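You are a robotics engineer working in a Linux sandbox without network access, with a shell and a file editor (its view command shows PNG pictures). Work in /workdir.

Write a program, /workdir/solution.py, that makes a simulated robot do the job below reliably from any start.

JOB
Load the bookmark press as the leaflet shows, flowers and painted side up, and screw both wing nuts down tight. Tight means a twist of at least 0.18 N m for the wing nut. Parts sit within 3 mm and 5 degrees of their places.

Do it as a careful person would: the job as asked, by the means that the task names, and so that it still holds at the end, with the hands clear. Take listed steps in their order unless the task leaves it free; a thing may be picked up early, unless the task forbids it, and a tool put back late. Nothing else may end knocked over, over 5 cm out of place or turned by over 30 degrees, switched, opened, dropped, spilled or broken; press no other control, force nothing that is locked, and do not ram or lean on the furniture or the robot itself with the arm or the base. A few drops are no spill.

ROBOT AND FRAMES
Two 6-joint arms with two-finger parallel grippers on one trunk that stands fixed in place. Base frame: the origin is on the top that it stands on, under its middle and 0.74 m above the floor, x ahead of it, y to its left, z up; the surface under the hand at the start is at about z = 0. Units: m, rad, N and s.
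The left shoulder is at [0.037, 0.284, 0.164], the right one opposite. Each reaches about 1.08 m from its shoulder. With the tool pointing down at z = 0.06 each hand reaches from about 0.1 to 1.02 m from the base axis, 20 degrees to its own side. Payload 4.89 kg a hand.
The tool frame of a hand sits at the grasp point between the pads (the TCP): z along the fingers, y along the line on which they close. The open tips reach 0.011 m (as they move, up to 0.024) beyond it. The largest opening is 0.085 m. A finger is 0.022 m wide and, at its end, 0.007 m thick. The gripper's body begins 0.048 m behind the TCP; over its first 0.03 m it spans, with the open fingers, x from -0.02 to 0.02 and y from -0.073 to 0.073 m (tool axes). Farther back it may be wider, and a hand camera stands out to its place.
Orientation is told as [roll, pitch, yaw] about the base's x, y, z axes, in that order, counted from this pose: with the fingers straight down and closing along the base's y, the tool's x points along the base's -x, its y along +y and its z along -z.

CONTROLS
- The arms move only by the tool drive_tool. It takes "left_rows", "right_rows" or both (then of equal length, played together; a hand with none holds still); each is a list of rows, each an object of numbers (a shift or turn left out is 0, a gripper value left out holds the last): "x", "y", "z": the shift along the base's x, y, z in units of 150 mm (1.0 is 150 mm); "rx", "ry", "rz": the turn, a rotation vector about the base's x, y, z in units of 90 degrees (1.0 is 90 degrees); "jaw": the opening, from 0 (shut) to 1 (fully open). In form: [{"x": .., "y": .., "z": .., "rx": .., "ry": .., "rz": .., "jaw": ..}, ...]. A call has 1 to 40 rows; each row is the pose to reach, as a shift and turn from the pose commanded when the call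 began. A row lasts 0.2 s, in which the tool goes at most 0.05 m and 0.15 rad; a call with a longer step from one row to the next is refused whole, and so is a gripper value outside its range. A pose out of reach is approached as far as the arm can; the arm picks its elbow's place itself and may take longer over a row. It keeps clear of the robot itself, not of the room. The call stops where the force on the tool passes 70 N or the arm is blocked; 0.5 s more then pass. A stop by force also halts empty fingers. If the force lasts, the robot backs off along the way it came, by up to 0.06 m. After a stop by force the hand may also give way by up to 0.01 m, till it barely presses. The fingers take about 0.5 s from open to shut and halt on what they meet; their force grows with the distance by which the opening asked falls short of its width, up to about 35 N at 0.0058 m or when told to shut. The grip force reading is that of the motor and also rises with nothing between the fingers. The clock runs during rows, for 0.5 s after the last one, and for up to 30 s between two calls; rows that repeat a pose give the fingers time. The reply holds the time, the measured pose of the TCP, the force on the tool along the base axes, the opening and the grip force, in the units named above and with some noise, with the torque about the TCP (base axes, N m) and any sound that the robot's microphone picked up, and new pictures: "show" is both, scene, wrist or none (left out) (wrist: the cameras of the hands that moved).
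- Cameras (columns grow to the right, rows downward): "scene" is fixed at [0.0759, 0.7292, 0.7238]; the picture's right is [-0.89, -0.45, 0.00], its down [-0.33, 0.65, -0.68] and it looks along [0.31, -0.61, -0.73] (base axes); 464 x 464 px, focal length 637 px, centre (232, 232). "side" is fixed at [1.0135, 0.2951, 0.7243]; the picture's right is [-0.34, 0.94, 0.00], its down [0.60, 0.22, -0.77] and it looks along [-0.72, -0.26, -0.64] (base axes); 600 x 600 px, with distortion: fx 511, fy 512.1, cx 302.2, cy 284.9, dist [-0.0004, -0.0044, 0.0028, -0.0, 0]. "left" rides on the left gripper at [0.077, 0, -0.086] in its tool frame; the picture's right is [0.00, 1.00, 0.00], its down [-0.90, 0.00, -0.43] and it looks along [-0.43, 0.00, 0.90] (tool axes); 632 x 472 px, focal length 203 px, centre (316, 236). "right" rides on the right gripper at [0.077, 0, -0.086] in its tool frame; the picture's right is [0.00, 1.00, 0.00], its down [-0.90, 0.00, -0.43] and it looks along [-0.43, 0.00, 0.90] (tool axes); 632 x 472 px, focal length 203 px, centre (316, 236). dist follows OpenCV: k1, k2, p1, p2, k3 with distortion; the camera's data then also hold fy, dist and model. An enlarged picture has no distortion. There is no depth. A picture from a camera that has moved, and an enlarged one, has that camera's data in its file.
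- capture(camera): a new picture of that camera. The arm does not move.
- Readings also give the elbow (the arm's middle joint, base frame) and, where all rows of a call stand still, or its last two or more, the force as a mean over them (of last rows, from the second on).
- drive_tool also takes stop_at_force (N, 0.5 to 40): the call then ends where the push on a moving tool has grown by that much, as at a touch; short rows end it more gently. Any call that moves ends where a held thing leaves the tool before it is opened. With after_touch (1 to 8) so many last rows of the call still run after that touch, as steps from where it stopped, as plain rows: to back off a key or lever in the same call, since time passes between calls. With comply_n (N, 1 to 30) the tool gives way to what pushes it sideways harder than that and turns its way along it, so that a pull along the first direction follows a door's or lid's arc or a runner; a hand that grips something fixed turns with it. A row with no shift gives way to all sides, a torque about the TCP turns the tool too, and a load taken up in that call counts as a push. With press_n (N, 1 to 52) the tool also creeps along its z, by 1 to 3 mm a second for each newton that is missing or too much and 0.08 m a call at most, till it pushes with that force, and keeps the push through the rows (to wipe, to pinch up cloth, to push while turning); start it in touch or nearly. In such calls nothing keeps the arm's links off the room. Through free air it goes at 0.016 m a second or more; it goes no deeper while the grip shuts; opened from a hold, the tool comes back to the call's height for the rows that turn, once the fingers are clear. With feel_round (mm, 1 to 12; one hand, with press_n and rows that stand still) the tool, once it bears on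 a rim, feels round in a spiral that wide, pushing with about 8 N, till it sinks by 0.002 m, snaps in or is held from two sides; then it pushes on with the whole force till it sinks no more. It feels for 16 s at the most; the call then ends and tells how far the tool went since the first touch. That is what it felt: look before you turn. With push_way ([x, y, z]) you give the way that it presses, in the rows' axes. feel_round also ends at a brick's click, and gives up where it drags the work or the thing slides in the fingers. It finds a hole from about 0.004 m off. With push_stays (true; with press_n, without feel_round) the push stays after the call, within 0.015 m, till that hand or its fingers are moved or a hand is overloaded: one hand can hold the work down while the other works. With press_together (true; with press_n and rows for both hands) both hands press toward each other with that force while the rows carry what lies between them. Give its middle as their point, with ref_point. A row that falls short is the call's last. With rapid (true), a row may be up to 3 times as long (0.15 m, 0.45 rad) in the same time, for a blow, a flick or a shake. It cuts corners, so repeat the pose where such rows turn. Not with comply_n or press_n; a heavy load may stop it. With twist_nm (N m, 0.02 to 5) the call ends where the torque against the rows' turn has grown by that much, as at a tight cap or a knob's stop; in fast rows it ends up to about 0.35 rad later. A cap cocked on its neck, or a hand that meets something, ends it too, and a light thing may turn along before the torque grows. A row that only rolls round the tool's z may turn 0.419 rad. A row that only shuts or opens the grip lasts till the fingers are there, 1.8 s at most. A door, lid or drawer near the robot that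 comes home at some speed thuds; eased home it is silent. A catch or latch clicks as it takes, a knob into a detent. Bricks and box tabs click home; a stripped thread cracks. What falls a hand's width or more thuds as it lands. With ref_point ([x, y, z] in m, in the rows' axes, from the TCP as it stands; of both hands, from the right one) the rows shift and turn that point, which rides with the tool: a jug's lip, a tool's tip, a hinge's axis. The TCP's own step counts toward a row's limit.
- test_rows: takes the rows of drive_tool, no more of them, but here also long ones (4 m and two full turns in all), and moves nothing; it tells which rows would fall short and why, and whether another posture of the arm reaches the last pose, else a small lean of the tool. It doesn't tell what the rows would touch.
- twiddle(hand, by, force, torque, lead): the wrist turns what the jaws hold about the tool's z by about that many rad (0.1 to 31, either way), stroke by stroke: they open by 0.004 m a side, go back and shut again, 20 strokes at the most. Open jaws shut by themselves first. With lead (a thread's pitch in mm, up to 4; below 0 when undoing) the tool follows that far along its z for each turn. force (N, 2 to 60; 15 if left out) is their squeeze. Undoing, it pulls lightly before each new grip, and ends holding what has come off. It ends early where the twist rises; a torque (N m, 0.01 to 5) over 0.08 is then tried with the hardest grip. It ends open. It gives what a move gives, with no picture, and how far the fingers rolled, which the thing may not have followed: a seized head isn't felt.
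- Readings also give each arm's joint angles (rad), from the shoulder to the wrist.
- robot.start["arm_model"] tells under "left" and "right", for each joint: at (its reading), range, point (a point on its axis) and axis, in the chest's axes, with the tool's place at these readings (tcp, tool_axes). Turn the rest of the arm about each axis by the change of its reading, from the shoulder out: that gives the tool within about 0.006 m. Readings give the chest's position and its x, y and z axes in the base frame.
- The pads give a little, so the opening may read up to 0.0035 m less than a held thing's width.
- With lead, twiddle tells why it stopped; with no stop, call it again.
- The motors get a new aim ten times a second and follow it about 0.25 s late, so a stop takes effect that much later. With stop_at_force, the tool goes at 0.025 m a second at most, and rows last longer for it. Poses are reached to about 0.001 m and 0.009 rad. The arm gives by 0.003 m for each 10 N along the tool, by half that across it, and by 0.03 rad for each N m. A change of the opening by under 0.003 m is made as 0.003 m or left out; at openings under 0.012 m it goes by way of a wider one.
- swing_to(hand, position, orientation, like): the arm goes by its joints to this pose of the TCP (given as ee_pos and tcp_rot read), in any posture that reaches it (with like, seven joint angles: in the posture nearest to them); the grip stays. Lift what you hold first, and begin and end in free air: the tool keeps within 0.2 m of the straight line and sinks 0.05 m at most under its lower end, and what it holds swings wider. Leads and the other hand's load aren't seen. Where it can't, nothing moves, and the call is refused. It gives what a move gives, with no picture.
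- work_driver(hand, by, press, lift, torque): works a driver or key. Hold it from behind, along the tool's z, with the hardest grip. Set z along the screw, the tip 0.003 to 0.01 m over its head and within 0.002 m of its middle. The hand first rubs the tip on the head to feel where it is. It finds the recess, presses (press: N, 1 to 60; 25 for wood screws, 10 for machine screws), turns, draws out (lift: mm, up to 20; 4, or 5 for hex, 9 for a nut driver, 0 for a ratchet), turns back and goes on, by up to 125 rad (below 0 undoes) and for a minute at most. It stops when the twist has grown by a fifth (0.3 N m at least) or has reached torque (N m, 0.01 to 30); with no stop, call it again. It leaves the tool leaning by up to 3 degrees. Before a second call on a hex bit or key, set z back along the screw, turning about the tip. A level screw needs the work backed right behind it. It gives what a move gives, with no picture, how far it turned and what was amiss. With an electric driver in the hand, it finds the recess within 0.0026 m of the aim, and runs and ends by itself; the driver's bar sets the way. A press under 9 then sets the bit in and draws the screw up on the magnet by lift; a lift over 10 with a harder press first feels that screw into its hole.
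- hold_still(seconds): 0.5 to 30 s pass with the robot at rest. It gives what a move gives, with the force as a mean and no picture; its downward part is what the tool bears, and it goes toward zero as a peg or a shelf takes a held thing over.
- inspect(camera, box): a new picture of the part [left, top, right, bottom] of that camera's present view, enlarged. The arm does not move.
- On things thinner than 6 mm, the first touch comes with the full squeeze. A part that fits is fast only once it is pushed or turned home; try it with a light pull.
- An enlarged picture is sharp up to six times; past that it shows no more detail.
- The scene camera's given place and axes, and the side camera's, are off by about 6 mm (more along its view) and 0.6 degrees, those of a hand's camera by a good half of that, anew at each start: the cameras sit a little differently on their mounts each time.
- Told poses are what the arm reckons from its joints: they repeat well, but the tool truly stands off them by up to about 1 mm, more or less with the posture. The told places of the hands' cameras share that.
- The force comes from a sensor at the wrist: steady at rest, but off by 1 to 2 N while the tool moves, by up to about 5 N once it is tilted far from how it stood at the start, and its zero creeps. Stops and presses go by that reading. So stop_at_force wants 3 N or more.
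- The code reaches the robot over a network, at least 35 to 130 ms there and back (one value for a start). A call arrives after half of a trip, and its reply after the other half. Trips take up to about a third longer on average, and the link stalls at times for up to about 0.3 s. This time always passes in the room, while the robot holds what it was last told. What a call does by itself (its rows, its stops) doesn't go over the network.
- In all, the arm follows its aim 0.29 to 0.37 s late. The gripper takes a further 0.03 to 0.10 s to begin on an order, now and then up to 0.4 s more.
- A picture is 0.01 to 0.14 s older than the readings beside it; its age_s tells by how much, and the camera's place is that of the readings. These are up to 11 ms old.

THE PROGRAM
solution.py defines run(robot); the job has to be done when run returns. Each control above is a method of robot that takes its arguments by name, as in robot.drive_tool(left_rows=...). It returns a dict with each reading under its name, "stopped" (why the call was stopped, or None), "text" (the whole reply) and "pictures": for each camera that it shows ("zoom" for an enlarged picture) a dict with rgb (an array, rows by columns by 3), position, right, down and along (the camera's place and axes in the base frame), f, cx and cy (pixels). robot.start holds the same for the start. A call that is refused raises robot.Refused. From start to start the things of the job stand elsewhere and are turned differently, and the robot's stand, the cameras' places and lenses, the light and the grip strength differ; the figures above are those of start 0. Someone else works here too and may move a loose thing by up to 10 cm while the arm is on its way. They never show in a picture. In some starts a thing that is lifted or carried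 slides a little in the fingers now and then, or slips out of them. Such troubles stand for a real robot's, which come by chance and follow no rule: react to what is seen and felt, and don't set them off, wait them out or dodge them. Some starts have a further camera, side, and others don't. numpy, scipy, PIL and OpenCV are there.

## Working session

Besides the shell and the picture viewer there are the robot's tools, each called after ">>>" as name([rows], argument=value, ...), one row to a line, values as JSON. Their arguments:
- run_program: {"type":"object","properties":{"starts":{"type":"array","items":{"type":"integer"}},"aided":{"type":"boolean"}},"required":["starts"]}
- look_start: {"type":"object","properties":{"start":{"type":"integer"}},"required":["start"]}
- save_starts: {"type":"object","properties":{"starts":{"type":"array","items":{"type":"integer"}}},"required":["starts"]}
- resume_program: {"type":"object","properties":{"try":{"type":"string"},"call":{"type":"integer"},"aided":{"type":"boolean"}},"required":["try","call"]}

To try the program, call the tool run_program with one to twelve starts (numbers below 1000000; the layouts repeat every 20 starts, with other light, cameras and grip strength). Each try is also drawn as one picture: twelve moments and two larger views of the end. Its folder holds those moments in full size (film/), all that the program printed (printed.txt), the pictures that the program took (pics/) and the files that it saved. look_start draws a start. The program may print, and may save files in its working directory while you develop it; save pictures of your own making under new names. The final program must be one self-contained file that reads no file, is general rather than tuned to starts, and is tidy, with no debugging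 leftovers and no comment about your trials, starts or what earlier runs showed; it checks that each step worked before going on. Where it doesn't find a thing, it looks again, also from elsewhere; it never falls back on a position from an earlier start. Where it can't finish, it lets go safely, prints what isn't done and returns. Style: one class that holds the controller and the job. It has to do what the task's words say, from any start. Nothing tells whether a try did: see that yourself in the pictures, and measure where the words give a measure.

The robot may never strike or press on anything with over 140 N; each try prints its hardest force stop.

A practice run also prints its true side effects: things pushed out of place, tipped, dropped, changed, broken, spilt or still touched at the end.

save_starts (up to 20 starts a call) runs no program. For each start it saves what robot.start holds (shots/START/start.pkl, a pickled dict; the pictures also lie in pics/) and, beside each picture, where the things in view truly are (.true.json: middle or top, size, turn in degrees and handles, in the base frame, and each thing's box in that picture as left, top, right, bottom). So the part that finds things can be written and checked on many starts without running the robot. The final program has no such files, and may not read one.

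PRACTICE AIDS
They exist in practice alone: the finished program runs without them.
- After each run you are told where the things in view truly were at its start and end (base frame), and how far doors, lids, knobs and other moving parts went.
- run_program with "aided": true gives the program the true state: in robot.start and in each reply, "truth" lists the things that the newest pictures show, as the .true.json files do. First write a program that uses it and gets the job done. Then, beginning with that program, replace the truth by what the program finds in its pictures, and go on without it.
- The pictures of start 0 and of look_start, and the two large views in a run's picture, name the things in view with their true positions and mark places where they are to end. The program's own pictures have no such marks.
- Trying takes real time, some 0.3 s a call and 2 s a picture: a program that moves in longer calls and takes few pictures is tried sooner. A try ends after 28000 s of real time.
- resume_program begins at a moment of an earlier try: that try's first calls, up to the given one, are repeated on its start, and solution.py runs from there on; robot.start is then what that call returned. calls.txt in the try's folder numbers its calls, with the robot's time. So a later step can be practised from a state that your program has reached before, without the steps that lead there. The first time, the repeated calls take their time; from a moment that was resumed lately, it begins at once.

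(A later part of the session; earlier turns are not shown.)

```bash
cd /workdir && sed -n 960,1413p core.py
```

```text
        elif touched:
            stroke = [self.pose(hand)] * 4 + between(self.pose(hand), shifted(self.pose(hand), shift), 0.003)
            self.call("drive_tool", **{hand + "_rows": self.rows(stroke[0], stroke)}, press_n=4)
        self.last_place = place + shift / 2
        self.rise(hand, TRAVEL_Z)

    def take_sheet(self, kind, sheet):
        """Pinch a sheet and lift it. Returns the hand and the sheet's pose in the tool's frame.

        The open finger tips feel whether there is room beside the sheet; if there is none, it is drawn clear.
        """
        def pinch(depth):
            return sheet @ tool @ frame(depth * UP)

        def look_again():
            views = [self.look(hand)]
            for match in self.find_slabs(views, kind, [sheet], 0.008, STEADY)[:1]:
                return self.levelled(views, kind, *match)
            raise RuntimeError(f"the {kind} is no longer where it was")

        blocked = []
        for hand, (tool, width) in itertools.product(self.hands_for(sheet[:3, 3]), self.pinches(kind, sheet)):
            if any(abs(tool[0, 3] - along) < 0.025 for along in blocked):
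                continue
            path = self.plan(self.choose(hand), pinch(-0.045), pinch(0.005), opening=width + SLACK)
            if path is None:
                continue
            self.grip(hand, width + SLACK)
            self.go(hand, path)
            sheet = look_again()
            self.settle(hand, pinch(-0.035))
            self.lower(hand, pinch(THICKNESS[kind] + 0.0026))
            if (inv(pinch(0)) @ self.pose(hand))[2, 3] > 0.002 + 0.002 * (abs(pinch(0)[2, 1]) > 0.2):
                self.move(hand, self.pose(hand) @ frame(UP * (finger_reach(width + SLACK) - finger_reach(width))))
                return hand, self.take_hold(hand, sheet, width, width - 0.007, self.free_rails)
            self.move(hand, pinch(-0.045))
            blocked.append(tool[0, 3])
        self.draw_clear(sheet[:3, 3], self.strokes(kind, sheet), by_face=abs(sheet[2, 1]) <= 0.1)
        raise RuntimeError(f"the fingers found no room beside the {kind}")

    def see_held_sheet(self, view, kind, held):
        """The held sheet's pose in the tool's frame, measured anew. It is added to what blocks the view."""
        hand, shape = view["hand"], self.shapes[kind]
        self.check_grip(hand)
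        tool, freedom = self.pose(hand), (0.005, 0.002, 0.003, 0.06, 0.05, 0.01)
        sheet, support = fit([view], shape, tool @ held, freedom)
        if support < 0.55:
            slides = itertools.product(np.arange(-0.03, 0.031, 0.005), (0, 0.004, -0.004), np.arange(-16, 17, 4) * DEG)
            sheet, support = max((fit([view], shape, tool @ held @ frame([x, 0, z], rot([0, pitch, 0])), freedom)
                                  for x, z, pitch in slides), key=lambda result: result[1])
        if support < 0.45:
            raise RuntimeError(f"the {kind} is not seen in the hand")
        zooms = [self.magnify(view, apply(sheet, [end * BOLT_X, 0, 0]), 0.07) for end in (-1, 1)]
        sheet = fit([view] + zooms, shape, sheet, freedom, 0.001)[0]
        view["solids"] = view["solids"] + solids_at(shape, sheet)
        return inv(tool) @ sheet

    def slip_on(self, hand, kind, held):
        """Bring the held sheet's holes down over both bolts and let go."""
        def crosswise():
            yaw = heading(self.press) - np.copysign(np.pi / 2, heading(self.press))
            return tool_at(apply(level(*self.press[:2, 3], TRAVEL_Z, yaw), [0.03, 0, 0]), yaw)

        def tool_for(clearance):
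            return shifted(self.press, UP * (BOLT_TOP + clearance + THICKNESS[kind])) @ inv(held)

        for _ in range(4):
            view, held = self.hover_over_press(hand, crosswise, lambda view: self.see_held_sheet(view, kind, held))
            rear, front = self.see_bolt(view, -1), self.see_bolt(view, 1)
            if rear is None or front is None or abs(norm(front - rear) - 2 * BOLT_X) > 0.003:
                continue
            self.press = level(*(rear + front)[:2] / 2, 0, np.arctan2(*(front - rear)[1::-1]))
            self.travel(hand, tool_for(0.008))
            held = self.see_held_sheet(self.look(hand), kind, held)
            self.settle(hand, tool_for(0.003))
            self.lower(hand, tool_for(-0.008), 0.011, force=4)
            self.check_grip(hand)
            if self.pose(hand)[2, 3] < tool_for(-0.0055)[2, 3]:
                tips = apply(tool_for(0), finger_corners(SHEET_WIDTH))[:, 2].min()
                self.lower(hand, tool_for(self.stack_top() + 0.0015 - min(tips, BOLT_TOP)), 0.002, force=6)
                if self.see_bolt(self.look(hand), -1) is not None:
                    self.release(hand)
                    return
        raise RuntimeError(f"the {kind} did not go onto the bolts")

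    def seated(self, kind):
        """Whether a sheet of this kind that was left at the press lies on the stack with the bolts through it."""
        if self.last_place is None or norm(self.last_place[:2] - self.press[:2, 3]) > 0.05:
            return False
        hand = self.choose(self.active)
        self.travel(hand, tool_at(apply(self.press, [0.04, 0, 0.15]), heading(self.press)))
        view, top = self.look(hand), shifted(self.press, UP * (self.stack_top() + THICKNESS[kind]))
        corners = [grid(x * np.linspace(0.06, 0.088, 8), (y * 0.019, y * 0.023)) for x in (-1, 1) for y in (-1, 1)]
        return (all(self.coloured(view, kind, apply(top, corner)) for corner in corners)
                and all(self.see_bolt(view, end) is not None for end in (-1, 1)))

    def lay(self, kind):
        if not self.seated(kind):
            hand, held = self.take_sheet(kind, self.find_sheet(kind))
            if abs(held[0, 3]) > 0.03 or abs(held[2, 1]) > 0.08:
                raise RuntimeError(f"the {kind} has to be taken anew, squarely and in its middle")
            self.slip_on(hand, kind, held)
            if not self.seated(kind):
                raise RuntimeError(f"the {kind} does not lie on the stack")
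        self.stack.append(kind)
        self.shapes["press"] = press_shape(self.stack_top())

    # ------------------------------------------------------------ the nuts

    def steel_spots(self, views):
        """Places of small grey things on the table and on the press, the likeliest first."""
        found = []
        for on_press in (False, True):
            middle, grey, count = np.array([0.35, self.middle, 0.01 + on_press * self.stack_top()]), 0, 1e-3
            for view in views:
                image, valid, points = top_view(view, middle, 0.6, 0.003)
                valid &= norm(points[..., :2] - view["camera"][:2, 3], axis=2) < 0.38
                tints = chroma(image) - self.wood[view["hand"]]
                grey, count = grey + valid * np.exp(-0.5 * (norm(tints - TINT["steel"], axis=2) / 0.1) ** 2), count + valid
            grey = (grey / count).astype(np.float32)
            spots = cv2.GaussianBlur(grey, (0, 0), 2) - 1.5 * cv2.GaussianBlur(grey, (0, 0), 8)
            peaks = (spots == cv2.dilate(spots, np.ones((13, 13)))) & (spots > 0.04)
            for place, strength in zip(points[peaks], spots[peaks]):
                ahead, aside = apply(inv(self.leaflet), place)[:2]
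                off_press = np.max(np.abs(apply(inv(self.press), place))[:2] - (0.1, 0.035))
                on_table = place[0] > 0.05 and abs(place[1] - self.middle) < 0.57 and ahead < 0.19 * (abs(aside) > 0.22)
                if on_table and (off_press < 0) == on_press:
                    found.append((strength * (1 if off_press > 0.015 else 0.3), place))
        return [place for _, place in sorted(found, key=lambda spot: -spot[0])[:16]]

    def best_nut(self, views, starts, freedom):
        return max((fit(views, self.nut, start, freedom, 0.0015) for start in starts),
                   key=lambda result: result[1], default=(None, 0))

    def examine(self, place, attitudes):
        """The pose of a nut near this place, from two enlarged pictures; None if there is none."""
        guesses = [frame(place, rot(UP * yaw * DEG) @ rot([slope * DEG, 0, 0]) @ rot(UP * roll * DEG))
                   for slope, roll in attitudes for yaw in range(0, 360 if slope % 180 else 180, 12)]
        zooms, sightings = [], []
        for view in self.look_twice(place):
            zooms.append(self.magnify(view, place, 0.08))
            matches = itertools.islice(search(zooms[-1], self.nut, guesses, 0.02, 0.0007), 16)
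            fits = [fit(zooms[-1:], self.nut, match, (0.005,) * 3 + (0.2,) * 3, 0.0015) for match in matches]
            sightings.append([pose for pose, _ in sorted(fits, key=lambda result: -result[1])[:4]])
        starts, eyes = [], [zoom["camera"][:3, 3] for zoom in zooms]
        for pair in itertools.product(*sightings):
            rays = np.column_stack([pose[:3, 3] - eye for pose, eye in zip(pair, eyes)])
            lengths = np.linalg.lstsq(rays * [1, -1], eyes[1] - eyes[0], rcond=None)[0]
            starts += [frame((sum(eyes) + rays @ lengths) / 2, pose[:3, :3]) for pose in pair]
        nut, support = self.best_nut(zooms, starts, (0.005,) * 3 + (0.2,) * 3)
        return nut if support > 0.4 else None

    def find_nut(self):
        """The pose of a nut that is not yet on its way down a bolt, looked for where it was last and then all over."""
        def places():
            if self.last_place is not None:
                yield self.last_place * [1, 1, 0] + UP * (0.008 + lift_over(self.last_place[None] * [1, 1, 0], self.clutter()))
            views = [view for hand in self.hands_for([0, 0]) for view in self.survey(hand, OVERVIEW)]
            self.see_press(views[::len(OVERVIEW)])
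            yield from self.steel_spots(views)

        for place in places():
            nut = self.examine(place, NUT_ATTITUDES)
            if nut is None or any(norm(nut[:3, 3] - self.bolt(end)) < 0.015 for end in self.nuts):
                continue
            afloat = room(apply(nut, self.nut["edges"][:, 0]), self.clutter())
            if abs(afloat) < 0.0035:
                self.last_place = nut[:3, 3]
                return shifted(nut, -afloat * UP)
        raise RuntimeError("no loose wing nut was found")

    @staticmethod
    def ways_to_set_down(held):
        """(cost, yaw, pitch), best first: leave the nut standing, or else lying on its boss where it is easily had."""
        pitches = np.arange(-20, 71, 3)
        slopes = np.arccos(np.clip(held[0, 2] * np.sin(pitches * DEG) - held[2, 2] * np.cos(pitches * DEG), -1, 1)) / DEG
        return sorted((abs(pitch) / 10 + (slope + abs(yaw) / 3 if slope < 37 else 140 + 2 * abs(slope - 94) - abs(yaw) / 3),
                       yaw * DEG, pitch * DEG) for pitch, slope in zip(pitches, slopes) for yaw in (0, -90, 90))

    def nut_pinches(self, nut):
        """(cost, tool's pose) of the pinches across the wing tips that the hand has room for, the best first."""
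        solids, opening, pinches = self.clutter(), NUT_SPAN + SLACK, []
        tips = apply(nut, [[[x * NUT_SPAN / 2, y * 0.001, 0.006] for y in (-1, 1)] for x in (-1, 1)])
        for side, skew, pitch in itertools.product((-1, 1), (0, -10, 10), (0, -10, -20, 20, 35, 50)):
            roll, choices = -side * np.arcsin(nut[2, 0]), []
            axes = tool_at([0, 0, 0], heading(nut) + (90 * side + skew) * DEG, pitch * DEG, roll - np.clip(roll, -0.35, 0.35))
            for offset in (0, -0.002, 0.002, -0.004, 0.004, -0.006, 0.006):
                tool = shifted(axes, tips.mean((0, 1)) - apply(axes, [offset, 0, finger_reach(opening) - 0.004]))
                points = apply(tool, gripper_points(opening))
                tool = shifted(tool, UP * max(lift_over(points, solids), -np.ptp(tips[..., 2].mean(1)) / 2))
                x, _, z = apply(inv(tool), tips).T
                overlap = np.minimum(0.009 - np.abs(x), finger_reach(opening) - z).max(0).min()
                choices.append((overlap - abs(offset) / 10, tool))
            overlap, tool = max(choices, key=lambda choice: choice[0])
            held = inv(tool) @ nut
            effort = -100 if held[2, 2] < -np.cos(5 * DEG) else self.ways_to_set_down(held)[0][0]
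            risk = 3 * abs(skew) + abs(pitch) / 3 + 100 * np.exp(-max(overlap, 0) / 0.0012)
            pinches += [(effort + risk * (1 + 2 * self.misses), tool)] * int(overlap > 0.0005)
        return sorted(pinches, key=lambda pinch: pinch[0])

    def nudges(self, nut):
        """(tool's pose, shift) of the free strokes that would push a nut into the open and away from the arms' bases."""
        solids, body, outward = self.clutter(), apply(nut, self.nut["edges"][::3, 0]), self.from_base(nut[:3, 3])
        ring = np.c_[circle(0.03, corners=32), np.zeros(32)] + [*nut[:2, 3], body[:, 2].min()]
        shifts, strokes = [], []
        for angle in np.arange(0, 360, 15) * DEG:
            way, ends = rot(UP * angle)[:, 0], []
            for far in np.arange(0.01, 0.15, 0.01):
                goal = nut[:3, 3] + far * way
                if room(body + far * way, solids) < -0.002 or goal[0] < min(0.2, nut[0, 3] - 0.005) or abs(goal[1]) > 0.55:
                    break
                crowded = lift_over(ring + far * way, solids) > 0.002
                ends.append((abs(far - 0.02) + 0.15 * crowded + 3 * max(0, 0.27 - norm(self.from_base(goal))), angle, far))
            shifts += sorted(ends)[:1]
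        leans = [(np.arctan2(*outward[1::-1]) + turn * DEG, pitch * DEG) for pitch in (25, 40) for turn in (0, -40, 40)]
        for lean in [None] + leans * int(norm(outward) < 0.3):
            choices = []
            for cost, angle, far in shifts:
                way, tool = rot(UP * angle)[:, 0], tool_at([0, 0, 0], *(lean or [angle + np.pi / 2]))
                points = apply(tool, gripper_points(0.012))
                tips = points[points[:, 2] < points[:, 2].min() + 0.012]
                shift = nut[:3, 3] - tips.mean(0)
                shift -= way * (np.max((tips + shift) @ way) - np.min(body @ way) + 0.006)
                shift += UP * lift_over(np.vstack([points + shift + t * way for t in np.linspace(0, far + 0.008, 6)]), solids)
                height = tips[:, 2].min() + shift[2] - body[:, 2].min()
                if -0.004 < height < 0.011:
                    choices.append((cost + 5 * height, shifted(tool, shift + 0.005 * UP), (far + 0.006) * way))
            strokes += sorted(choices, key=lambda stroke: stroke[0])[:5]
        return [stroke[1:] for stroke in sorted(strokes, key=lambda stroke: stroke[0])]

    def take_nut(self, nut):
        """Pinch a nut and lift it. Returns the hand and the nut's pose in the tool's frame."""
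        pinches, opening = self.nut_pinches(nut) if self.misses < 3 else [], NUT_SPAN + SLACK
        good = [pinch for pinch in pinches if pinch[0] < pinches[0][0] + 60]
        for hand, (_, pinch) in itertools.chain(*(itertools.product(self.hands_for(nut[:3, 3]), group)
                                                  for group in (good, pinches[len(good):]))):
            path = self.plan(self.choose(hand), shifted(pinch, 0.04 * UP), pinch, opening=opening)
            if path:
                break
        else:
            self.misses = 0
            self.draw_clear(nut[:3, 3], self.nudges(nut))
            raise RuntimeError("the fingers found no hold on the wing nut")
        self.grip(hand, opening)
        self.go(hand, path)
        zoom = self.magnify(self.look(hand), nut[:3, 3], 0.05)
        starts = [nut, *itertools.islice(search(zoom, self.nut, [nut], 0.005, 0.0005), 2)]
        seen, support = self.best_nut([zoom], starts, (0.0007,) * 3 + (0.03,) * 3)
        if support < 0.36:
            self.last_place = None
            raise RuntimeError("the wing nut is no longer where it was")
        pinch = shifted(pinch, (seen - nut)[:3, 3])
        self.misses += 1
        self.settle(hand, shifted(pinch, 0.016 * UP))
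        self.lower(hand, shifted(pinch, -0.002 * UP))
        if self.pose(hand)[2, 3] > pinch[2, 3] + 0.0035:
            raise RuntimeError("the fingers met something beside the wing nut")
        held = self.take_hold(hand, seen, NUT_SPAN, 0.02)
        self.misses = 0
        with contextlib.suppress(RuntimeError):
            held = self.see_held_nut(self.look(hand), held)
        return hand, held

    def set_down(self, hand, held):
        """Put the held nut on the hand's rest board, standing if the hand can lean far enough."""
        points = np.r_[apply(held, self.nut["edges"][:, 0]), finger_corners(NUT_SPAN)]
        spots = apply(self.boards[hand], grid([-0.008], SIDE[hand] * np.array([0.084, 0.034])))
        for (_, yaw, pitch), spot in itertools.product(self.ways_to_set_down(held), spots):
            tool = tool_at([0, 0, 0], yaw, pitch)
            tool = shifted(tool, [*(spot - apply(tool, held[:3, 3]))[:2], BOARD_TOP - apply(tool, points)[:, 2].min()])
            path = self.plan(hand, shifted(tool, 0.025 * UP), tool)
            if path:
                break
        else:
            raise RuntimeError("there is no room to set the wing nut down")
        self.go(hand, path)
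        self.lower(hand, shifted(tool, -0.012 * UP), 0.017)
        self.check_grip(hand)
        self.release(hand)
        self.rise(hand, TRAVEL_Z)

    def see_held_nut(self, view, held):
        """The held nut's pose in the tool's frame, measured anew."""
        self.check_grip(view["hand"])
        tool = self.pose(view["hand"])
        zoom = self.magnify(view, apply(tool, held[:3, 3]), 0.04)
        guesses = [tool @ frame(held[:3, 3], rot([0, pitch * DEG, 0]) @ held[:3, :3]) for pitch in range(-20, 21, 10)]
        starts = [tool @ held, *itertools.islice(search(zoom, self.nut, guesses, 0.008, 0.0004), 4)]
        nut, support = self.best_nut([zoom], starts, (0.003, 0.003, 0.001, 0.1, 0.02, 0.05))
        if support < 0.3:
            raise RuntimeError("the wing nut is not seen in the hand")
        return inv(tool) @ nut

    def stroke_start(self, hand, end):
        """A yaw from which this hand can turn half a turn and a little more over the bolt, or None."""
        place = self.bolt(end) + 0.023 * UP
        for yaw in np.array([95, 60, 130, 25, 160, -10]) * DEG:
            sweep = [tool_at(place, yaw - turn) for turn in (0, 1.7, 3.4)]
            if self.plan(hand, tool_at([*place[:2], TRAVEL_Z], yaw), *sweep, opening=0.042):
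                return yaw
        return None

    def start_thread(self, hand, held):
        """Set the upright nut on a free bolt and give it its first half turn."""
        for end in sorted({-1, 1} - set(self.nuts), key=lambda end: -self.bolt(end)[1] * SIDE[hand]):
            yaw = self.stroke_start(hand, end)
            if yaw is not None:
                break
        else:
            raise RuntimeError("the free bolt is out of reach")
        for _ in range(4):
            view, held = self.hover_over_press(hand, lambda: tool_at([*self.bolt(end)[:2], TRAVEL_Z + 0.01], yaw),
                                               lambda view: self.see_held_nut(view, held))
            if held[2, 2] > -np.cos(5 * DEG):
                return self.set_down(hand, held)
            top = self.see_bolt(view, end)
            if top is None:
                continue
            tool = tool_at([0, 0, 0], yaw)
            tool = shifted(tool, top - apply(tool @ held, [0, 0, -NUT_HEIGHT / 2]))
            self.settle(hand, shifted(tool, 0.004 * UP))
            touched = self.lower(hand, shifted(tool, -0.007 * UP), 0.011)
            if touched and self.pose(hand)[2, 3] < tool[2, 3] - 0.0015:
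                axis = (self.pose(hand)[:3, :3] @ held[:3, 3]).tolist()
                self.turn(hand, -np.pi, 0.2, press_n=3, twist_nm=0.12, ref_point=axis)
                self.check_grip(hand)
                self.ease_off(hand)
                self.release(hand)
                self.rise(hand, TRAVEL_Z)
                self.last_place = None
                self.nuts.append(end)
                return None
        raise RuntimeError("the wing nut did not go onto the bolt")

    def see_nut_on_bolt(self, end):
        """The pose of the nut on this bolt. If it is gone, the bolt counts as free again."""
        for _ in range(2):
            nut = self.examine(self.bolt(end) + 0.003 * UP, NUT_ATTITUDES[:1])
            self.see_press([self.look(self.active)])
            if nut is not None and norm((nut[:3, 3] - self.bolt(end))[:2]) < 0.005:
                return nut
        self.tight.discard(end)
        if self.see_bolt(self.look(self.active), end) is not None:
            self.nuts.remove(end)
        raise RuntimeError("the wing nut is not seen on its bolt")

    def grip_wings(self, hand):
        if not 0.0015 < self.grip(hand, 0) < 0.007:
            raise RuntimeError("the fingers do not hold the wings")

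    def screw_down(self, hand, nut, top_yaw, seated):
        """Grip the wings by their faces, run the nut down stroke by stroke and tighten it."""
        yaw, end_yaw = top_yaw - (top_yaw - heading(nut)) % np.pi, top_yaw - np.pi - 0.2
        place = nut[:3, 3] + UP * (0.0018 + finger_reach(0.003))
        self.grip(hand, 0.042)
        self.travel(hand, tool_at(place + 0.02 * UP, yaw))
        self.settle(hand, tool_at(place + 0.012 * UP, yaw))
        if self.lower(hand, tool_at(place, yaw)):
            raise RuntimeError("the fingers met something above the wing nut")
        unloaded, free_run = self.now[hand + "_moment"][2], nut[2, 3] - NUT_HEIGHT / 2 - self.stack_top()
        self.grip_wings(hand)
        slack = 0
        for _ in range(90):
            yaw += wrap(lean_and_yaw(self.pose(hand))[1] - yaw)
            if yaw - end_yaw < 0.15:
                self.ease_off(hand)
                self.grip(hand, 0.042)
                self.turn(hand, np.pi, 0.4)
                self.grip_wings(hand)
                yaw += np.pi
            elif not seated:
                angle = yaw - end_yaw - 0.05
                sink = angle / (2 * np.pi) * THREAD_PITCH
                seated = self.turn(hand, -angle, 0.3 if free_run > 0.002 else 0.12, sink, twist_nm=0.09)
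                yaw, free_run, slack = yaw - angle / 2, free_run - sink, 0
            else:
                self.turn(hand, -0.1, 0.1, press_n=HOLD_DOWN)
                twist = self.now[hand + "_moment"][2] - unloaded
                if twist >= TWIST:
                    self.ease_off(hand)
                    self.grip(hand, 0.042)
                    self.rise(hand, TRAVEL_Z)
                    return
                slack += twist < 0.08
                seated = slack < 4
                if not seated:
                    self.ease_off(hand)
        raise RuntimeError("the wing nut does not come tight")

    def tighten(self, end):
        """Screw the nut on this bolt tight, and see that it sits on the board."""
        nut = self.see_nut_on_bolt(end)
        for hand in self.hands_for(nut[:3, 3]):
            yaw = self.stroke_start(self.choose(hand), end)
            if yaw is not None:
                break
        else:
            raise RuntimeError("the wing nut on the bolt is out of reach")
        self.screw_down(hand, nut, yaw, end in self.tight)
        self.tight.discard(end)
        if self.see_nut_on_bolt(end)[2, 3] - NUT_HEIGHT / 2 > self.stack_top() + 0.002:
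            raise RuntimeError("the wing nut has stopped above the board")
        self.tight.add(end)

    def fasten(self):
        """Bring one more nut onto a bolt, standing it up first if need be, and screw it tight."""
        for _ in range(6):
            for end in set(self.nuts) - self.tight:
                return self.tighten(end)
            nut = self.find_nut()
            perched = [end for end in (-1, 1) if norm((nut[:3, 3] - self.bolt(end))[:2]) < 0.003 and tilt(nut) < 8 * DEG]
            if perched:
                self.nuts += perched
                self.last_place = None
                continue
            hand, held = self.take_nut(nut)
            if held[2, 2] < -np.cos(5 * DEG):
                self.start_thread(hand, held)
            else:
                self.set_down(hand, held)
        raise RuntimeError("the wing nut could not be stood up")

    # ------------------------------------------------------------ the job

    def run(self):
        try:
            for hand in SIDE:
                self.rise(hand, 0.34)
            self.persist(3, self.take_stock)
            for kind in ORDER:
                self.last_place = None
                if self.places[kind]:
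                    self.free_rails.insert(0, self.places[kind].pop())
                    self.last_place = self.free_rails[0][:3, 3]
                self.persist(12, self.lay, kind)
            self.last_place = None
            while len(self.tight) < 2:
                self.persist(8, self.fasten)
            self.persist(3, self.tighten, self.nuts[0])
        except RuntimeError as trouble:
            print(f"Stopped: {trouble}.")
        try:
            for hand in SIDE:
                self.let_go(hand)
                self.park(hand)
        except RuntimeError as trouble:
            print(f"The hands are not parked: {trouble}.")
        left = [f"lay the {kind}" for kind in ORDER[len(self.stack) - 1:]]
        left += ["screw a wing nut tight"] * (2 - len(self.tight))
        print("Not done: " + ", ".join(left) + "." if left else "The press is loaded and both wing nuts are tight.")


def run(robot):
    BookmarkPress(robot).run()
```

```bash
cd /workdir && cat dev.py && cat lg.py nl.py ed.py fake.py && ls; ls tries 2>/dev/null | tail
```

```text
# ======== development wrapper (not part of the final program)
import pickle, time, traceback, os, sys
_fit=fit
LOG=open('log.txt','w')
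def log(*a):
    print(*a,file=LOG); LOG.flush()
def brief(x):
    if isinstance(x,np.ndarray):
        if x.shape==(4,4):
            if x[2,2]<-0.1 or True:
                return f"[{x[0,3]*1000:.1f} {x[1,3]*1000:.1f} {x[2,3]*1000:.1f} h{heading(x)/DEG:.1f} t{tilt(x)/DEG:.1f}]"
        return np.array2string(x,precision=4,suppress_small=True,threshold=20).replace('\n','')
    if isinstance(x,dict): return '<view>' if 'image' in x else '<dict>'
    if isinstance(x,(list,tuple)): return '('+' '.join(brief(y) for y in x[:6])+')'
    if isinstance(x,(float,np.floating)): return f'{x:.4g}'
    if callable(x): return '<f>'
    return str(x)
class Dev(BookmarkPress):
    depth=0; ncall=0; nimg=0; npic=0; fits=[]
    def call(self,control,**k):
        r=super().call(control,**k)
        if control=='test_rows' and any('short' in x for x in r): log('  '*self.depth,'TEST',r['text'][:300].replace('\n',' | '))
        if control!='test_rows':
            notes=[l for l in r['text'].split('\n') if l and not l.startswith(('left_','right_','chest','clock')) and 'joints allow' not in l] if 'left_ee_pos' in r else []
            h='left' if 'left_rows' in k else 'right'
            if control=='drive_tool' and (r['stopped'] or notes or len(k)>1): log('  '*self.depth,'.',r['clock'],{a:b for a,b in k.items() if 'rows' not in a},(r['stopped'] or '').split(';')[0][:70].replace('the force on the tool changed','F').replace('stopped in ',''),r[h+'_ee_pos'],r[h+'_tcp_rot'][2],'F',r[h+'_ft_force'],'Mz',r[h+'_moment'][2],'w',r[h+'_grip_width'],[n[:100] for n in notes if not n.startswith('stopped')])
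        for t in r.get('truth') or []:
            if any(w in t['name'] for w in ('nut','press b','card','blotter')) and 'rest' not in t['name'] and r.get('pictures') and control=='capture':
                key=(t['name'],tuple(t['centre']),t['yaw'],t['tilt'])
                if key not in self.seen and t['centre'][2]<0.075: self.seen.add(key); log('  '*self.depth,'  TRUTH',*key)
        return r
    seen=set(); nsp=0
    def spot_sheet(self,views,kind,place,radius):
        r=super().spot_sheet(views,kind,place,radius)
        T=self.now.get('truth')
        if T and (r is None or tilt(r)>0.12 or r[2,3]<0.012) and self.nsp<12:
            vs=[dict(v,image=cv2.imencode('.png',np.clip(v['image']+.5,0,255).astype(np.uint8))[1]) for v in views]
            pickle.dump(dict(views=vs,kind=kind,place=place,truth=T,press=self.press,stack=list(self.stack),wood=self.wood,stand=self.stand,found=r),open(f'spot{self.nsp:02d}.pkl','wb')); self.nsp+=1
        return r
    def save(self,name,items):
        for views,shape,pose,sup in items:
            for v in views[-2:]:
                im=np.clip(v['image'][...,::-1],0,255).astype(np.uint8).copy()
                X,_=outline(shape,pose,v['camera'][:3,3])
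                for u in project(v,X[in_sight(v,X)]): cv2.circle(im,tuple(np.round(u*4).astype(int)),3,(0,255,0),-1,cv2.LINE_AA,2)
                cv2.putText(im,f'{name} {sup:.2f} t{self.now["clock"]:.0f}',(5,22),0,0.7,(0,0,255),2)
                cv2.imwrite(f'o{self.nimg:03d}_{name}.jpg',im); self.nimg+=1
def fit(views,shape,guess,freedom,reach=0.003):
    r=_fit(views,shape,guess,freedom,reach); Dev.fits.append((views,shape,r[0],r[1])); return r
def traced(name,pic):
    f=getattr(BookmarkPress,name)
    def g(self,*a,**k):
        quiet=name in('find_slabs','best_nut','see_bolt','see_press','bolt_in_hole','see_held_sheet','see_held_nut','steel_spots','stroke_start','seated')
        if not quiet: log('  '*self.depth,self.now['clock'],name,*map(brief,a))
        self.depth+=1; n=len(Dev.fits)
        try: r=f(self,*a,**k)
        except RuntimeError as e:
            self.depth-=1
            if not getattr(e,'told',0):
                e.told=1; log('  '*self.depth,'!!!',self.now['clock'],name,e); TROUBLE.append(f"{self.now['clock']:.0f} {name}: {e}")
                F=Dev.fits[n:]
                if F and pic: self.save('X'+name,[max(F,key=lambda x:x[3])])
            raise
        self.depth-=1
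        F=Dev.fits[n:]
        sup=sorted((round(float(x[3]),2) for x in F),reverse=True)[:4]
        mute=name=='find_slabs' and (self.leaflet is None or not r or self.depth>2 or a[1]=='press') or (name=='seated' and not r and not F)
        if (r is not None or quiet) and not mute: log('  '*self.depth,'->',name,a[1] if name=='find_slabs' else '',brief(r),sup if pic or name=='see_press' else '',brief(self.press) if name=='see_press' else '')
        if F and pic and not mute and (r is not None and len(r) if name=='find_slabs' else True): self.save(name,[F[-1] if name=='see_held_sheet' else max(F,key=lambda x:x[3])])
        if self.depth<=1: del Dev.fits[:]
        return r
    setattr(Dev,name,g)
TROUBLE=[]
for n in 'take_stock lay find_sheet take_sheet slip_on draw_clear put_back seated fasten find_nut examine take_nut set_down start_thread see_nut_on_bolt screw_down tighten see_press steel_spots stroke_start'.split(): traced(n,False)
def _np(self,nut):
    r=BookmarkPress.nut_pinches(self,nut); log('  '*self.depth,'pinches',len(r),[(round(c),round(tilt(inv(t)@nut)/DEG)) for c,t in r[:4]],'roll',round(np.arcsin(nut[2,0])/DEG)); return r
Dev.nut_pinches=_np
for n in 'find_slabs best_nut see_bolt see_held_sheet see_held_nut'.split(): traced(n,True)
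def run(robot):
    d=Dev(robot); t=time.process_time()
    try: d.run()
    except Exception: log(traceback.format_exc()); print(traceback.format_exc()[-600:])
    log('mount',{h:(m[:3,3]*1000).round(1).tolist() for h,m in d.mount.items()},'boards',[brief(b@level(-0.033,0,0)) for b in d.boards.values()],'leaflet',brief(d.leaflet),'cpu',time.process_time()-t)
    print('; '.join(t[:60] for t in TROUBLE)[:400])
import sys,re
f,a,b=sys.argv[1],float(sys.argv[2]),float(sys.argv[3]); w=int(sys.argv[4]) if len(sys.argv)>4 else 150
t=0
for l in open(f'runs/{f}/log.txt'):
    m=re.match(r'\s*(?:\. |!!! )?(\d+\.\d) ',l)
    if m: t=float(m.group(1))
    if a<=t<=b: print(l.rstrip().strip()[:w])
import sys,re
# nut-phase digest
for run in sys.argv[1:]:
    on=False; print('==',run)
    for l in open(f'runs/{run}/log.txt'):
        s=l.strip()
        if ' fasten' in s: on=True
        if not on: continue
        m=re.match(r'([\d.]+) (take_nut|set_down|start_thread|tighten|draw_clear|put_back) ?(.*)',s)
        if m: print(m.group(1).split('.')[0],m.group(2),m.group(3)[:52],end=' ' if m.group(2)=='take_nut' else '\n')
        elif s.startswith('pinches'): print(s[8:40].split(')')[0]+')',s[s.index('roll'):],end=' | ')
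        elif s.startswith('!!!') or s.startswith('DROP'): print(s[:100])
class Ed:
    def __init__(s,f='core.py'): s.f=f; s.s=open(f).read()
    def rep(s,a,b,cnt=1):
        assert s.s.count(a)==cnt,(a,s.s.count(a))
        s.s=s.s.replace(a,b)
    def block(s,start,end,new):
        i=s.s.index(start); j=s.s.index(end,i+1)
        s.s=s.s[:i]+new+s.s[j:]
    def save(s):
        open(s.f,'w').write(s.s)
        open('solution.py','w').write(open('core.py').read()+open('dev.py').read())
        compile(open('solution.py').read(),'solution.py','exec')
import pickle, numpy as np
from core import *
class Fake:
    class Refused(Exception): pass
    def __init__(s,n): s.start=pickle.load(open(f'shots/{n}/start.pkl','rb'))
    def test_rows(s,**k): return {'text':''}
def make(n,press,leaf,boards):
    b=BookmarkPress(Fake(n)); b.now=dict(b.now)
    b.press=level(*press[:2],0,press[2]*DEG); b.stack=['base',*ORDER]; b.shapes['press']=press_shape(b.stack_top())
    b.leaflet=level(*leaf,0); wedge = prism(np.array([[0, 0], [0.2, 0], [0.2, 0.27], [0.155, 0.27]]), -0.22, 0.22)
    b.stand = solids_at(wedge, b.leaflet @ frame(axes=rot([np.pi / 2, 0, 0])))
    b.boards={h:level(x,y,0,a*DEG)@level(0.033,0,0) for h,(x,y,a) in zip(('left','right'),boards)}
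    b.middle=np.mean([v[1,3] for v in b.boards.values()]); b.places={}
    return b
def put(b,hand,goal):
    a=np.array(b.now[hand+'_joint angles'])
    for p in between(b.pose(hand),goal,0.03): a=b.joints_for(hand,a,p)
    b.now[hand+'_joint angles']=a; b.now[hand+'_ee_pos']=goal[:3,3]; b.now[hand+'_tcp_rot']=Rotation.from_matrix(goal[:3,:3]@DOWN).as_euler('xyz'); b.now[hand+'_grip_width']=0.044
blur.py
cal0.py
cal1.py
core.py
data
dev.py
dr.py
dw.py
ed.py
exp_drop.py
exp_drop2.py
fake.py
leaf.py
lg.py
lib0.py
lib1.py
m0.py
mont.py
nl.py
nut.py
nuts20.py
pics
runs
shots
solution.py
start0
t1.py
t2.py
t3.py
t4.py
t5.py
t6.py
t7.py
t8.py
t9.py
truth.py
v
vis.py
```

```bash
cd /workdir && python3 nl.py 035_start3 035_start14 035_start16 035_start18 | cut -c1-200
```

```text
== 035_start3
422 take_nut [140.2 -170.4 6.8 h102.8 t90.1] 36 [(16, 110) roll 0 | 444 set_down right [-1.5 -0.2 19.9 h-90.3 t110.4]
468 take_nut [370.5 -306.5 18.0 h89.4 t1.0] 36 [(-96, 179) roll 0 | 485 start_thread right [-0.1 -0.3 23.0 h89.6 t179.4]
503 tighten 1
715 take_nut [168.2 272.6 15.9 h-18.1 t89.2] 20 [(35, 91) roll 21 | 720 draw_clear [0.1682 0.2726 0.0159] (([156.3 305.2 40.3 h166.3 t1
!!! 740.6 take_nut the fingers found no hold on the wing nut
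808 take_nut [170.1 269.6 15.9 h-21.0 t89.3] 21 [(34, 91) roll 22 | 813 draw_clear [0.1701 0.2696 0.0159] (([167.5 307.2 40.3 h166.2 t1
!!! 832.5 take_nut the fingers found no hold on the wing nut
901 take_nut [171.5 267.6 15.9 h-23.9 t89.2] 21 [(34, 91) roll 22 | 906 draw_clear [0.1715 0.2676 0.0159] (([159.5 300.4 40.3 h166.2 t1
!!! 925.2 take_nut the fingers found no hold on the wing nut
994 take_nut [173.6 265.7 15.5 h-21.1 t97.9] 7 [(59, 82) roll 22 | 998 draw_clear [0.1736 0.2657 0.0155] (([161.5 298.6 40.3 h166.3 t1
!!! 1014.8 take_nut the fingers found no hold on the wing nut
1083 take_nut [174.2 263.9 15.6 h-21.2 t97.0] 6 [(62, 83) roll 21 | 1088 draw_clear [0.1742 0.2639 0.0156] (([162.1 296.8 40.3 h166.2 t1
!!! 1104.0 take_nut the fingers found no hold on the wing nut
1172 take_nut [176.5 260.4 15.8 h-21.2 t89.8] 16 [(38, 90) roll 19 | 1177 draw_clear [0.1765 0.2604 0.0158] (([164.5 293.3 40.3 h166.1 t1
!!! 1195.5 take_nut the fingers found no hold on the wing nut
1264 take_nut [179.2 254.6 15.9 h-27.2 t89.1] 24 [(33, 91) roll 17 | !!! 1280.1 take_nut the left hand does not hold its part
1348 take_nut [204.7 287.1 14.4 h132.7 t117.9] 16 [(133, 62) roll 1 | 1373 set_down right [1.9 -0.3 19.9 h-90.1 t83.5]
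1399 take_nut [374.4 -306.9 18.1 h90.2 t1.6] 36 [(-97, 178) roll 0 | 1415 start_thread right [0.6 -0.4 21.9 h89.3 t178.8]
!!! 1431.3 start_thread the press is not in sight
1433 put_back right
== 035_start14
519 take_nut [119.0 -140.0 6.8 h67.0 t90.1] 36 [(16, 110) roll -1 | 537 set_down right [-1.1 0.1 19.6 h-90.1 t110.5]
561 take_nut [319.5 -387.4 17.9 h90.1 t0.4] 36 [(-96, 180) roll 0 | !!! 567.3 take_nut the wing nut is no longer where it was
618 take_nut [192.0 394.7 15.8 h28.9 t90.3] 20 [(36, 90) roll 17 | 623 draw_clear [0.192  0.3947 0.0158] (([163.3 383.2 40.3 h169.1 t1
!!! 650.5 take_nut the fingers found no hold on the wing nut
717 take_nut [197.7 380.6 14.5 h21.5 t117.1] 16 [(79, 83) roll -1 | 722 draw_clear [0.1977 0.3806 0.0145] (([163.1 351.1 40.3 h124.0 t1
!!! 744.4 take_nut the fingers found no hold on the wing nut
811 take_nut [202.0 370.9 14.5 h24.0 t117.5] 16 [(81, 83) roll -1 | 816 draw_clear [0.202  0.3709 0.0145] (([167.5 341.4 43.4 h120.9 t1
!!! 836.1 take_nut the fingers found no hold on the wing nut
902 take_nut [203.7 368.7 14.5 h25.7 t117.3] 16 [(80, 83) roll -1 | 907 draw_clear [0.2037 0.3687 0.0145] (([201.0 405.1 40.3 h160.3 t1
!!! 926.2 take_nut the fingers found no hold on the wing nut
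993 take_nut [204.9 366.6 14.5 h29.2 t117.2] 17 [(78, 83) roll 0 | 997 draw_clear [0.2049 0.3666 0.0145] (([202.2 402.7 40.3 h159.8 t1
!!! 1016.5 take_nut the fingers found no hold on the wing nut
1083 take_nut [205.5 363.8 14.6 h27.0 t117.7] 16 [(82, 82) roll -2 | 1088 draw_clear [0.2055 0.3638 0.0146] (([202.7 399.9 40.3 h158.9 t1
!!! 1106.6 take_nut the fingers found no hold on the wing nut
1173 take_nut [206.8 360.5 14.5 h28.7 t117.2] 16 [(80, 83) roll -1 | 1178 draw_clear [0.2068 0.3605 0.0145] (([204.0 396.3 40.3 h157.9 t1
!!! 1196.6 take_nut the fingers found no hold on the wing nut
== 035_start16
436 take_nut [167.4 344.1 15.9 h-75.1 t89.0] 20 [(35, 91) roll 19 | 441 draw_clear [0.1674 0.3441 0.0159] (([152.3 385.2 40.3 h-175.3 t
!!! 441.2 draw_clear the part is out of reach
478 take_nut [167.5 343.9 15.9 h-75.0 t89.0] 20 [(35, 91) roll 19 | 483 draw_clear [0.1675 0.3439 0.0159] (([152.4 384.9 40.3 h-175.3 t
!!! 483.7 draw_clear the part is out of reach
520 take_nut [167.1 343.7 15.9 h-74.7 t89.0] 20 [(35, 91) roll 18 | 525 draw_clear [0.1671 0.3437 0.0159] (([152.1 384.7 40.3 h-175.5 t
!!! 525.4 draw_clear the part is out of reach
563 take_nut [168.4 344.0 15.8 h-74.5 t89.7] 16 [(38, 90) roll 19 | 568 draw_clear [0.1684 0.344  0.0158] (([153.4 385.0 40.3 h-175.1 t
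!!! 568.1 draw_clear the part is out of reach
604 take_nut [167.1 343.8 15.9 h-75.3 t89.3] 20 [(36, 91) roll 19 | 608 draw_clear [0.1671 0.3438 0.0159] (([152.0 384.8 40.3 h-175.5 t
!!! 608.9 draw_clear the part is out of reach
645 take_nut [167.2 343.7 15.9 h-75.3 t89.4] 18 [(37, 91) roll 19 | 650 draw_clear [0.1672 0.3437 0.0159] (([152.2 384.7 40.3 h-175.4 t
!!! 650.1 draw_clear the part is out of reach
685 take_nut [167.5 343.7 15.9 h-74.6 t89.3] 20 [(35, 91) roll 18 | 690 draw_clear [0.1675 0.3437 0.0159] (([152.5 384.7 40.3 h-175.4 t
!!! 690.4 draw_clear the part is out of reach
728 take_nut [167.5 343.9 15.9 h-74.6 t89.2] 20 [(35, 91) roll 18 | 733 draw_clear [0.1675 0.3439 0.0159] (([152.5 384.9 40.3 h-175.3 t
!!! 733.8 draw_clear the part is out of reach
== 035_start18
407 take_nut [119.9 190.1 6.9 h160.1 t89.3] 0 [] roll -18) roll -18 | 407 draw_clear [0.1199 0.1901 0.0069] (([117.0 223.7 39.8 h64.6 t15
!!! 427.9 take_nut the fingers found no hold on the wing nut
494 take_nut [125.1 182.4 7.5 h157.2 t84.9] 0 [] roll -21) roll -21 | 494 draw_clear [0.1251 0.1824 0.0075] (([122.3 216.2 41.0 h65.3 t15
!!! 515.0 take_nut the fingers found no hold on the wing nut
582 take_nut [129.4 170.4 7.6 h152.5 t83.9] 0 [] roll -25) roll -25 | 582 draw_clear [0.1294 0.1704 0.0076] (([126.6 204.7 41.0 h65.5 t15
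!!! 602.5 take_nut the fingers found no hold on the wing nut
665 take_nut [115.1 -170.5 7.1 h121.7 t88.0] 36 [(16, 112) roll 0 | 687 set_down right [-3.3 -0.2 20.5 h-90.2 t111.2]
712 take_nut [328.4 -369.4 18.0 h91.8 t1.1] 36 [(-96, 179) roll 1 | 728 start_thread right [-0.4 -0.1 22.2 h90.3 t178.7]
746 tighten 1
951 take_nut [132.6 162.0 9.3 h97.0 t73.6] 18 [(20, 106) roll 0 | 972 set_down left [-4.7 0.2 21.4 h-90.8 t105.0]
996 take_nut [284.2 347.2 18.0 h91.2 t0.7] 36 [(-96, 179) roll 0 | 1012 start_thread left [0.4 0.1 22.7 h90.6 t179.6]
1030 tighten -1
1182 tighten 1
```

```bash
cd /workdir && cat nuts20.py; python3 nuts20.py 2>&1 | head -60
```

```text
NUTS=[(0, [0.48, 0.139, 0.007], -33.0, 90), (0, [0.472, -0.039, 0.007], -117.0, 90), (1, [0.102, 0.225, 0.007], -131.0, 90), (1, [0.37, -0.081, 0.007], 98.0, 90), (2, [0.396, 0.192, 0.007], -10.0, 90), (2, [0.193, -0.153, 0.007], -105.0, 90), (3, [0.171, 0.272, 0.016], -18.0, 90), (3, [0.162, -0.167, 0.016], -58.0, 90), (4, [0.171, 0.224, 0.007], 10.0, 90), (4, [0.163, -0.176, 0.007], -170.0, 90), (5, [0.384, 0.487, 0.007], 83.0, 90), (5, [0.219, -0.128, 0.011], 8.0, 55), (6, [0.182, 0.004, 0.007], -53.0, 90), (6, [0.142, -0.227, 0.007], -46.0, 90), (7, [0.24, 0.141, 0.015], 166.0, 118), (7, [0.315, -0.179, 0.007], -7.0, 90), (8, [0.361, 0.004, 0.007], -10.0, 90), (8, [0.196, -0.42, 0.016], -82.0, 90), (9, [0.115, 0.159, 0.007], 87.0, 90), (9, [0.386, -0.481, 0.007], -144.0, 90), (10, [0.266, 0.159, 0.007], -109.0, 90), (10, [0.164, -0.162, 0.007], 48.0, 90), (11, [0.461, 0.115, 0.007], -151.0, 90), (11, [0.231, -0.36, 0.016], 126.0, 90), (12, [0.256, 0.118, 0.007], 113.0, 90), (12, [0.194, -0.157, 0.007], 83.0, 90), (13, [0.172, 0.196, 0.007], 88.0, 90), (13, [0.239, -0.349, 0.016], 21.0, 90), (14, [0.195, 0.397, 0.016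], 29.0, 90), (14, [0.119, -0.14, 0.007], 66.0, 90), (15, [0.423, 0.473, 0.007], -22.0, 90), (15, [0.213, -0.34, 0.016], -10.0, 90), (16, [0.168, 0.342, 0.016], -74.0, 90), (16, [0.111, -0.112, 0.016], -52.0, 90), (17, [0.246, 0.078, 0.007], 12.0, 90), (17, [0.164, -0.041, 0.007], 6.0, 90), (18, [0.12, 0.19, 0.007], 161.0, 90), (18, [0.115, -0.17, 0.007], 121.0, 90), (19, [0.181, 0.081, 0.007], 163.0, 90), (19, [0.374, -0.514, 0.007], 86.0, 90)]
```

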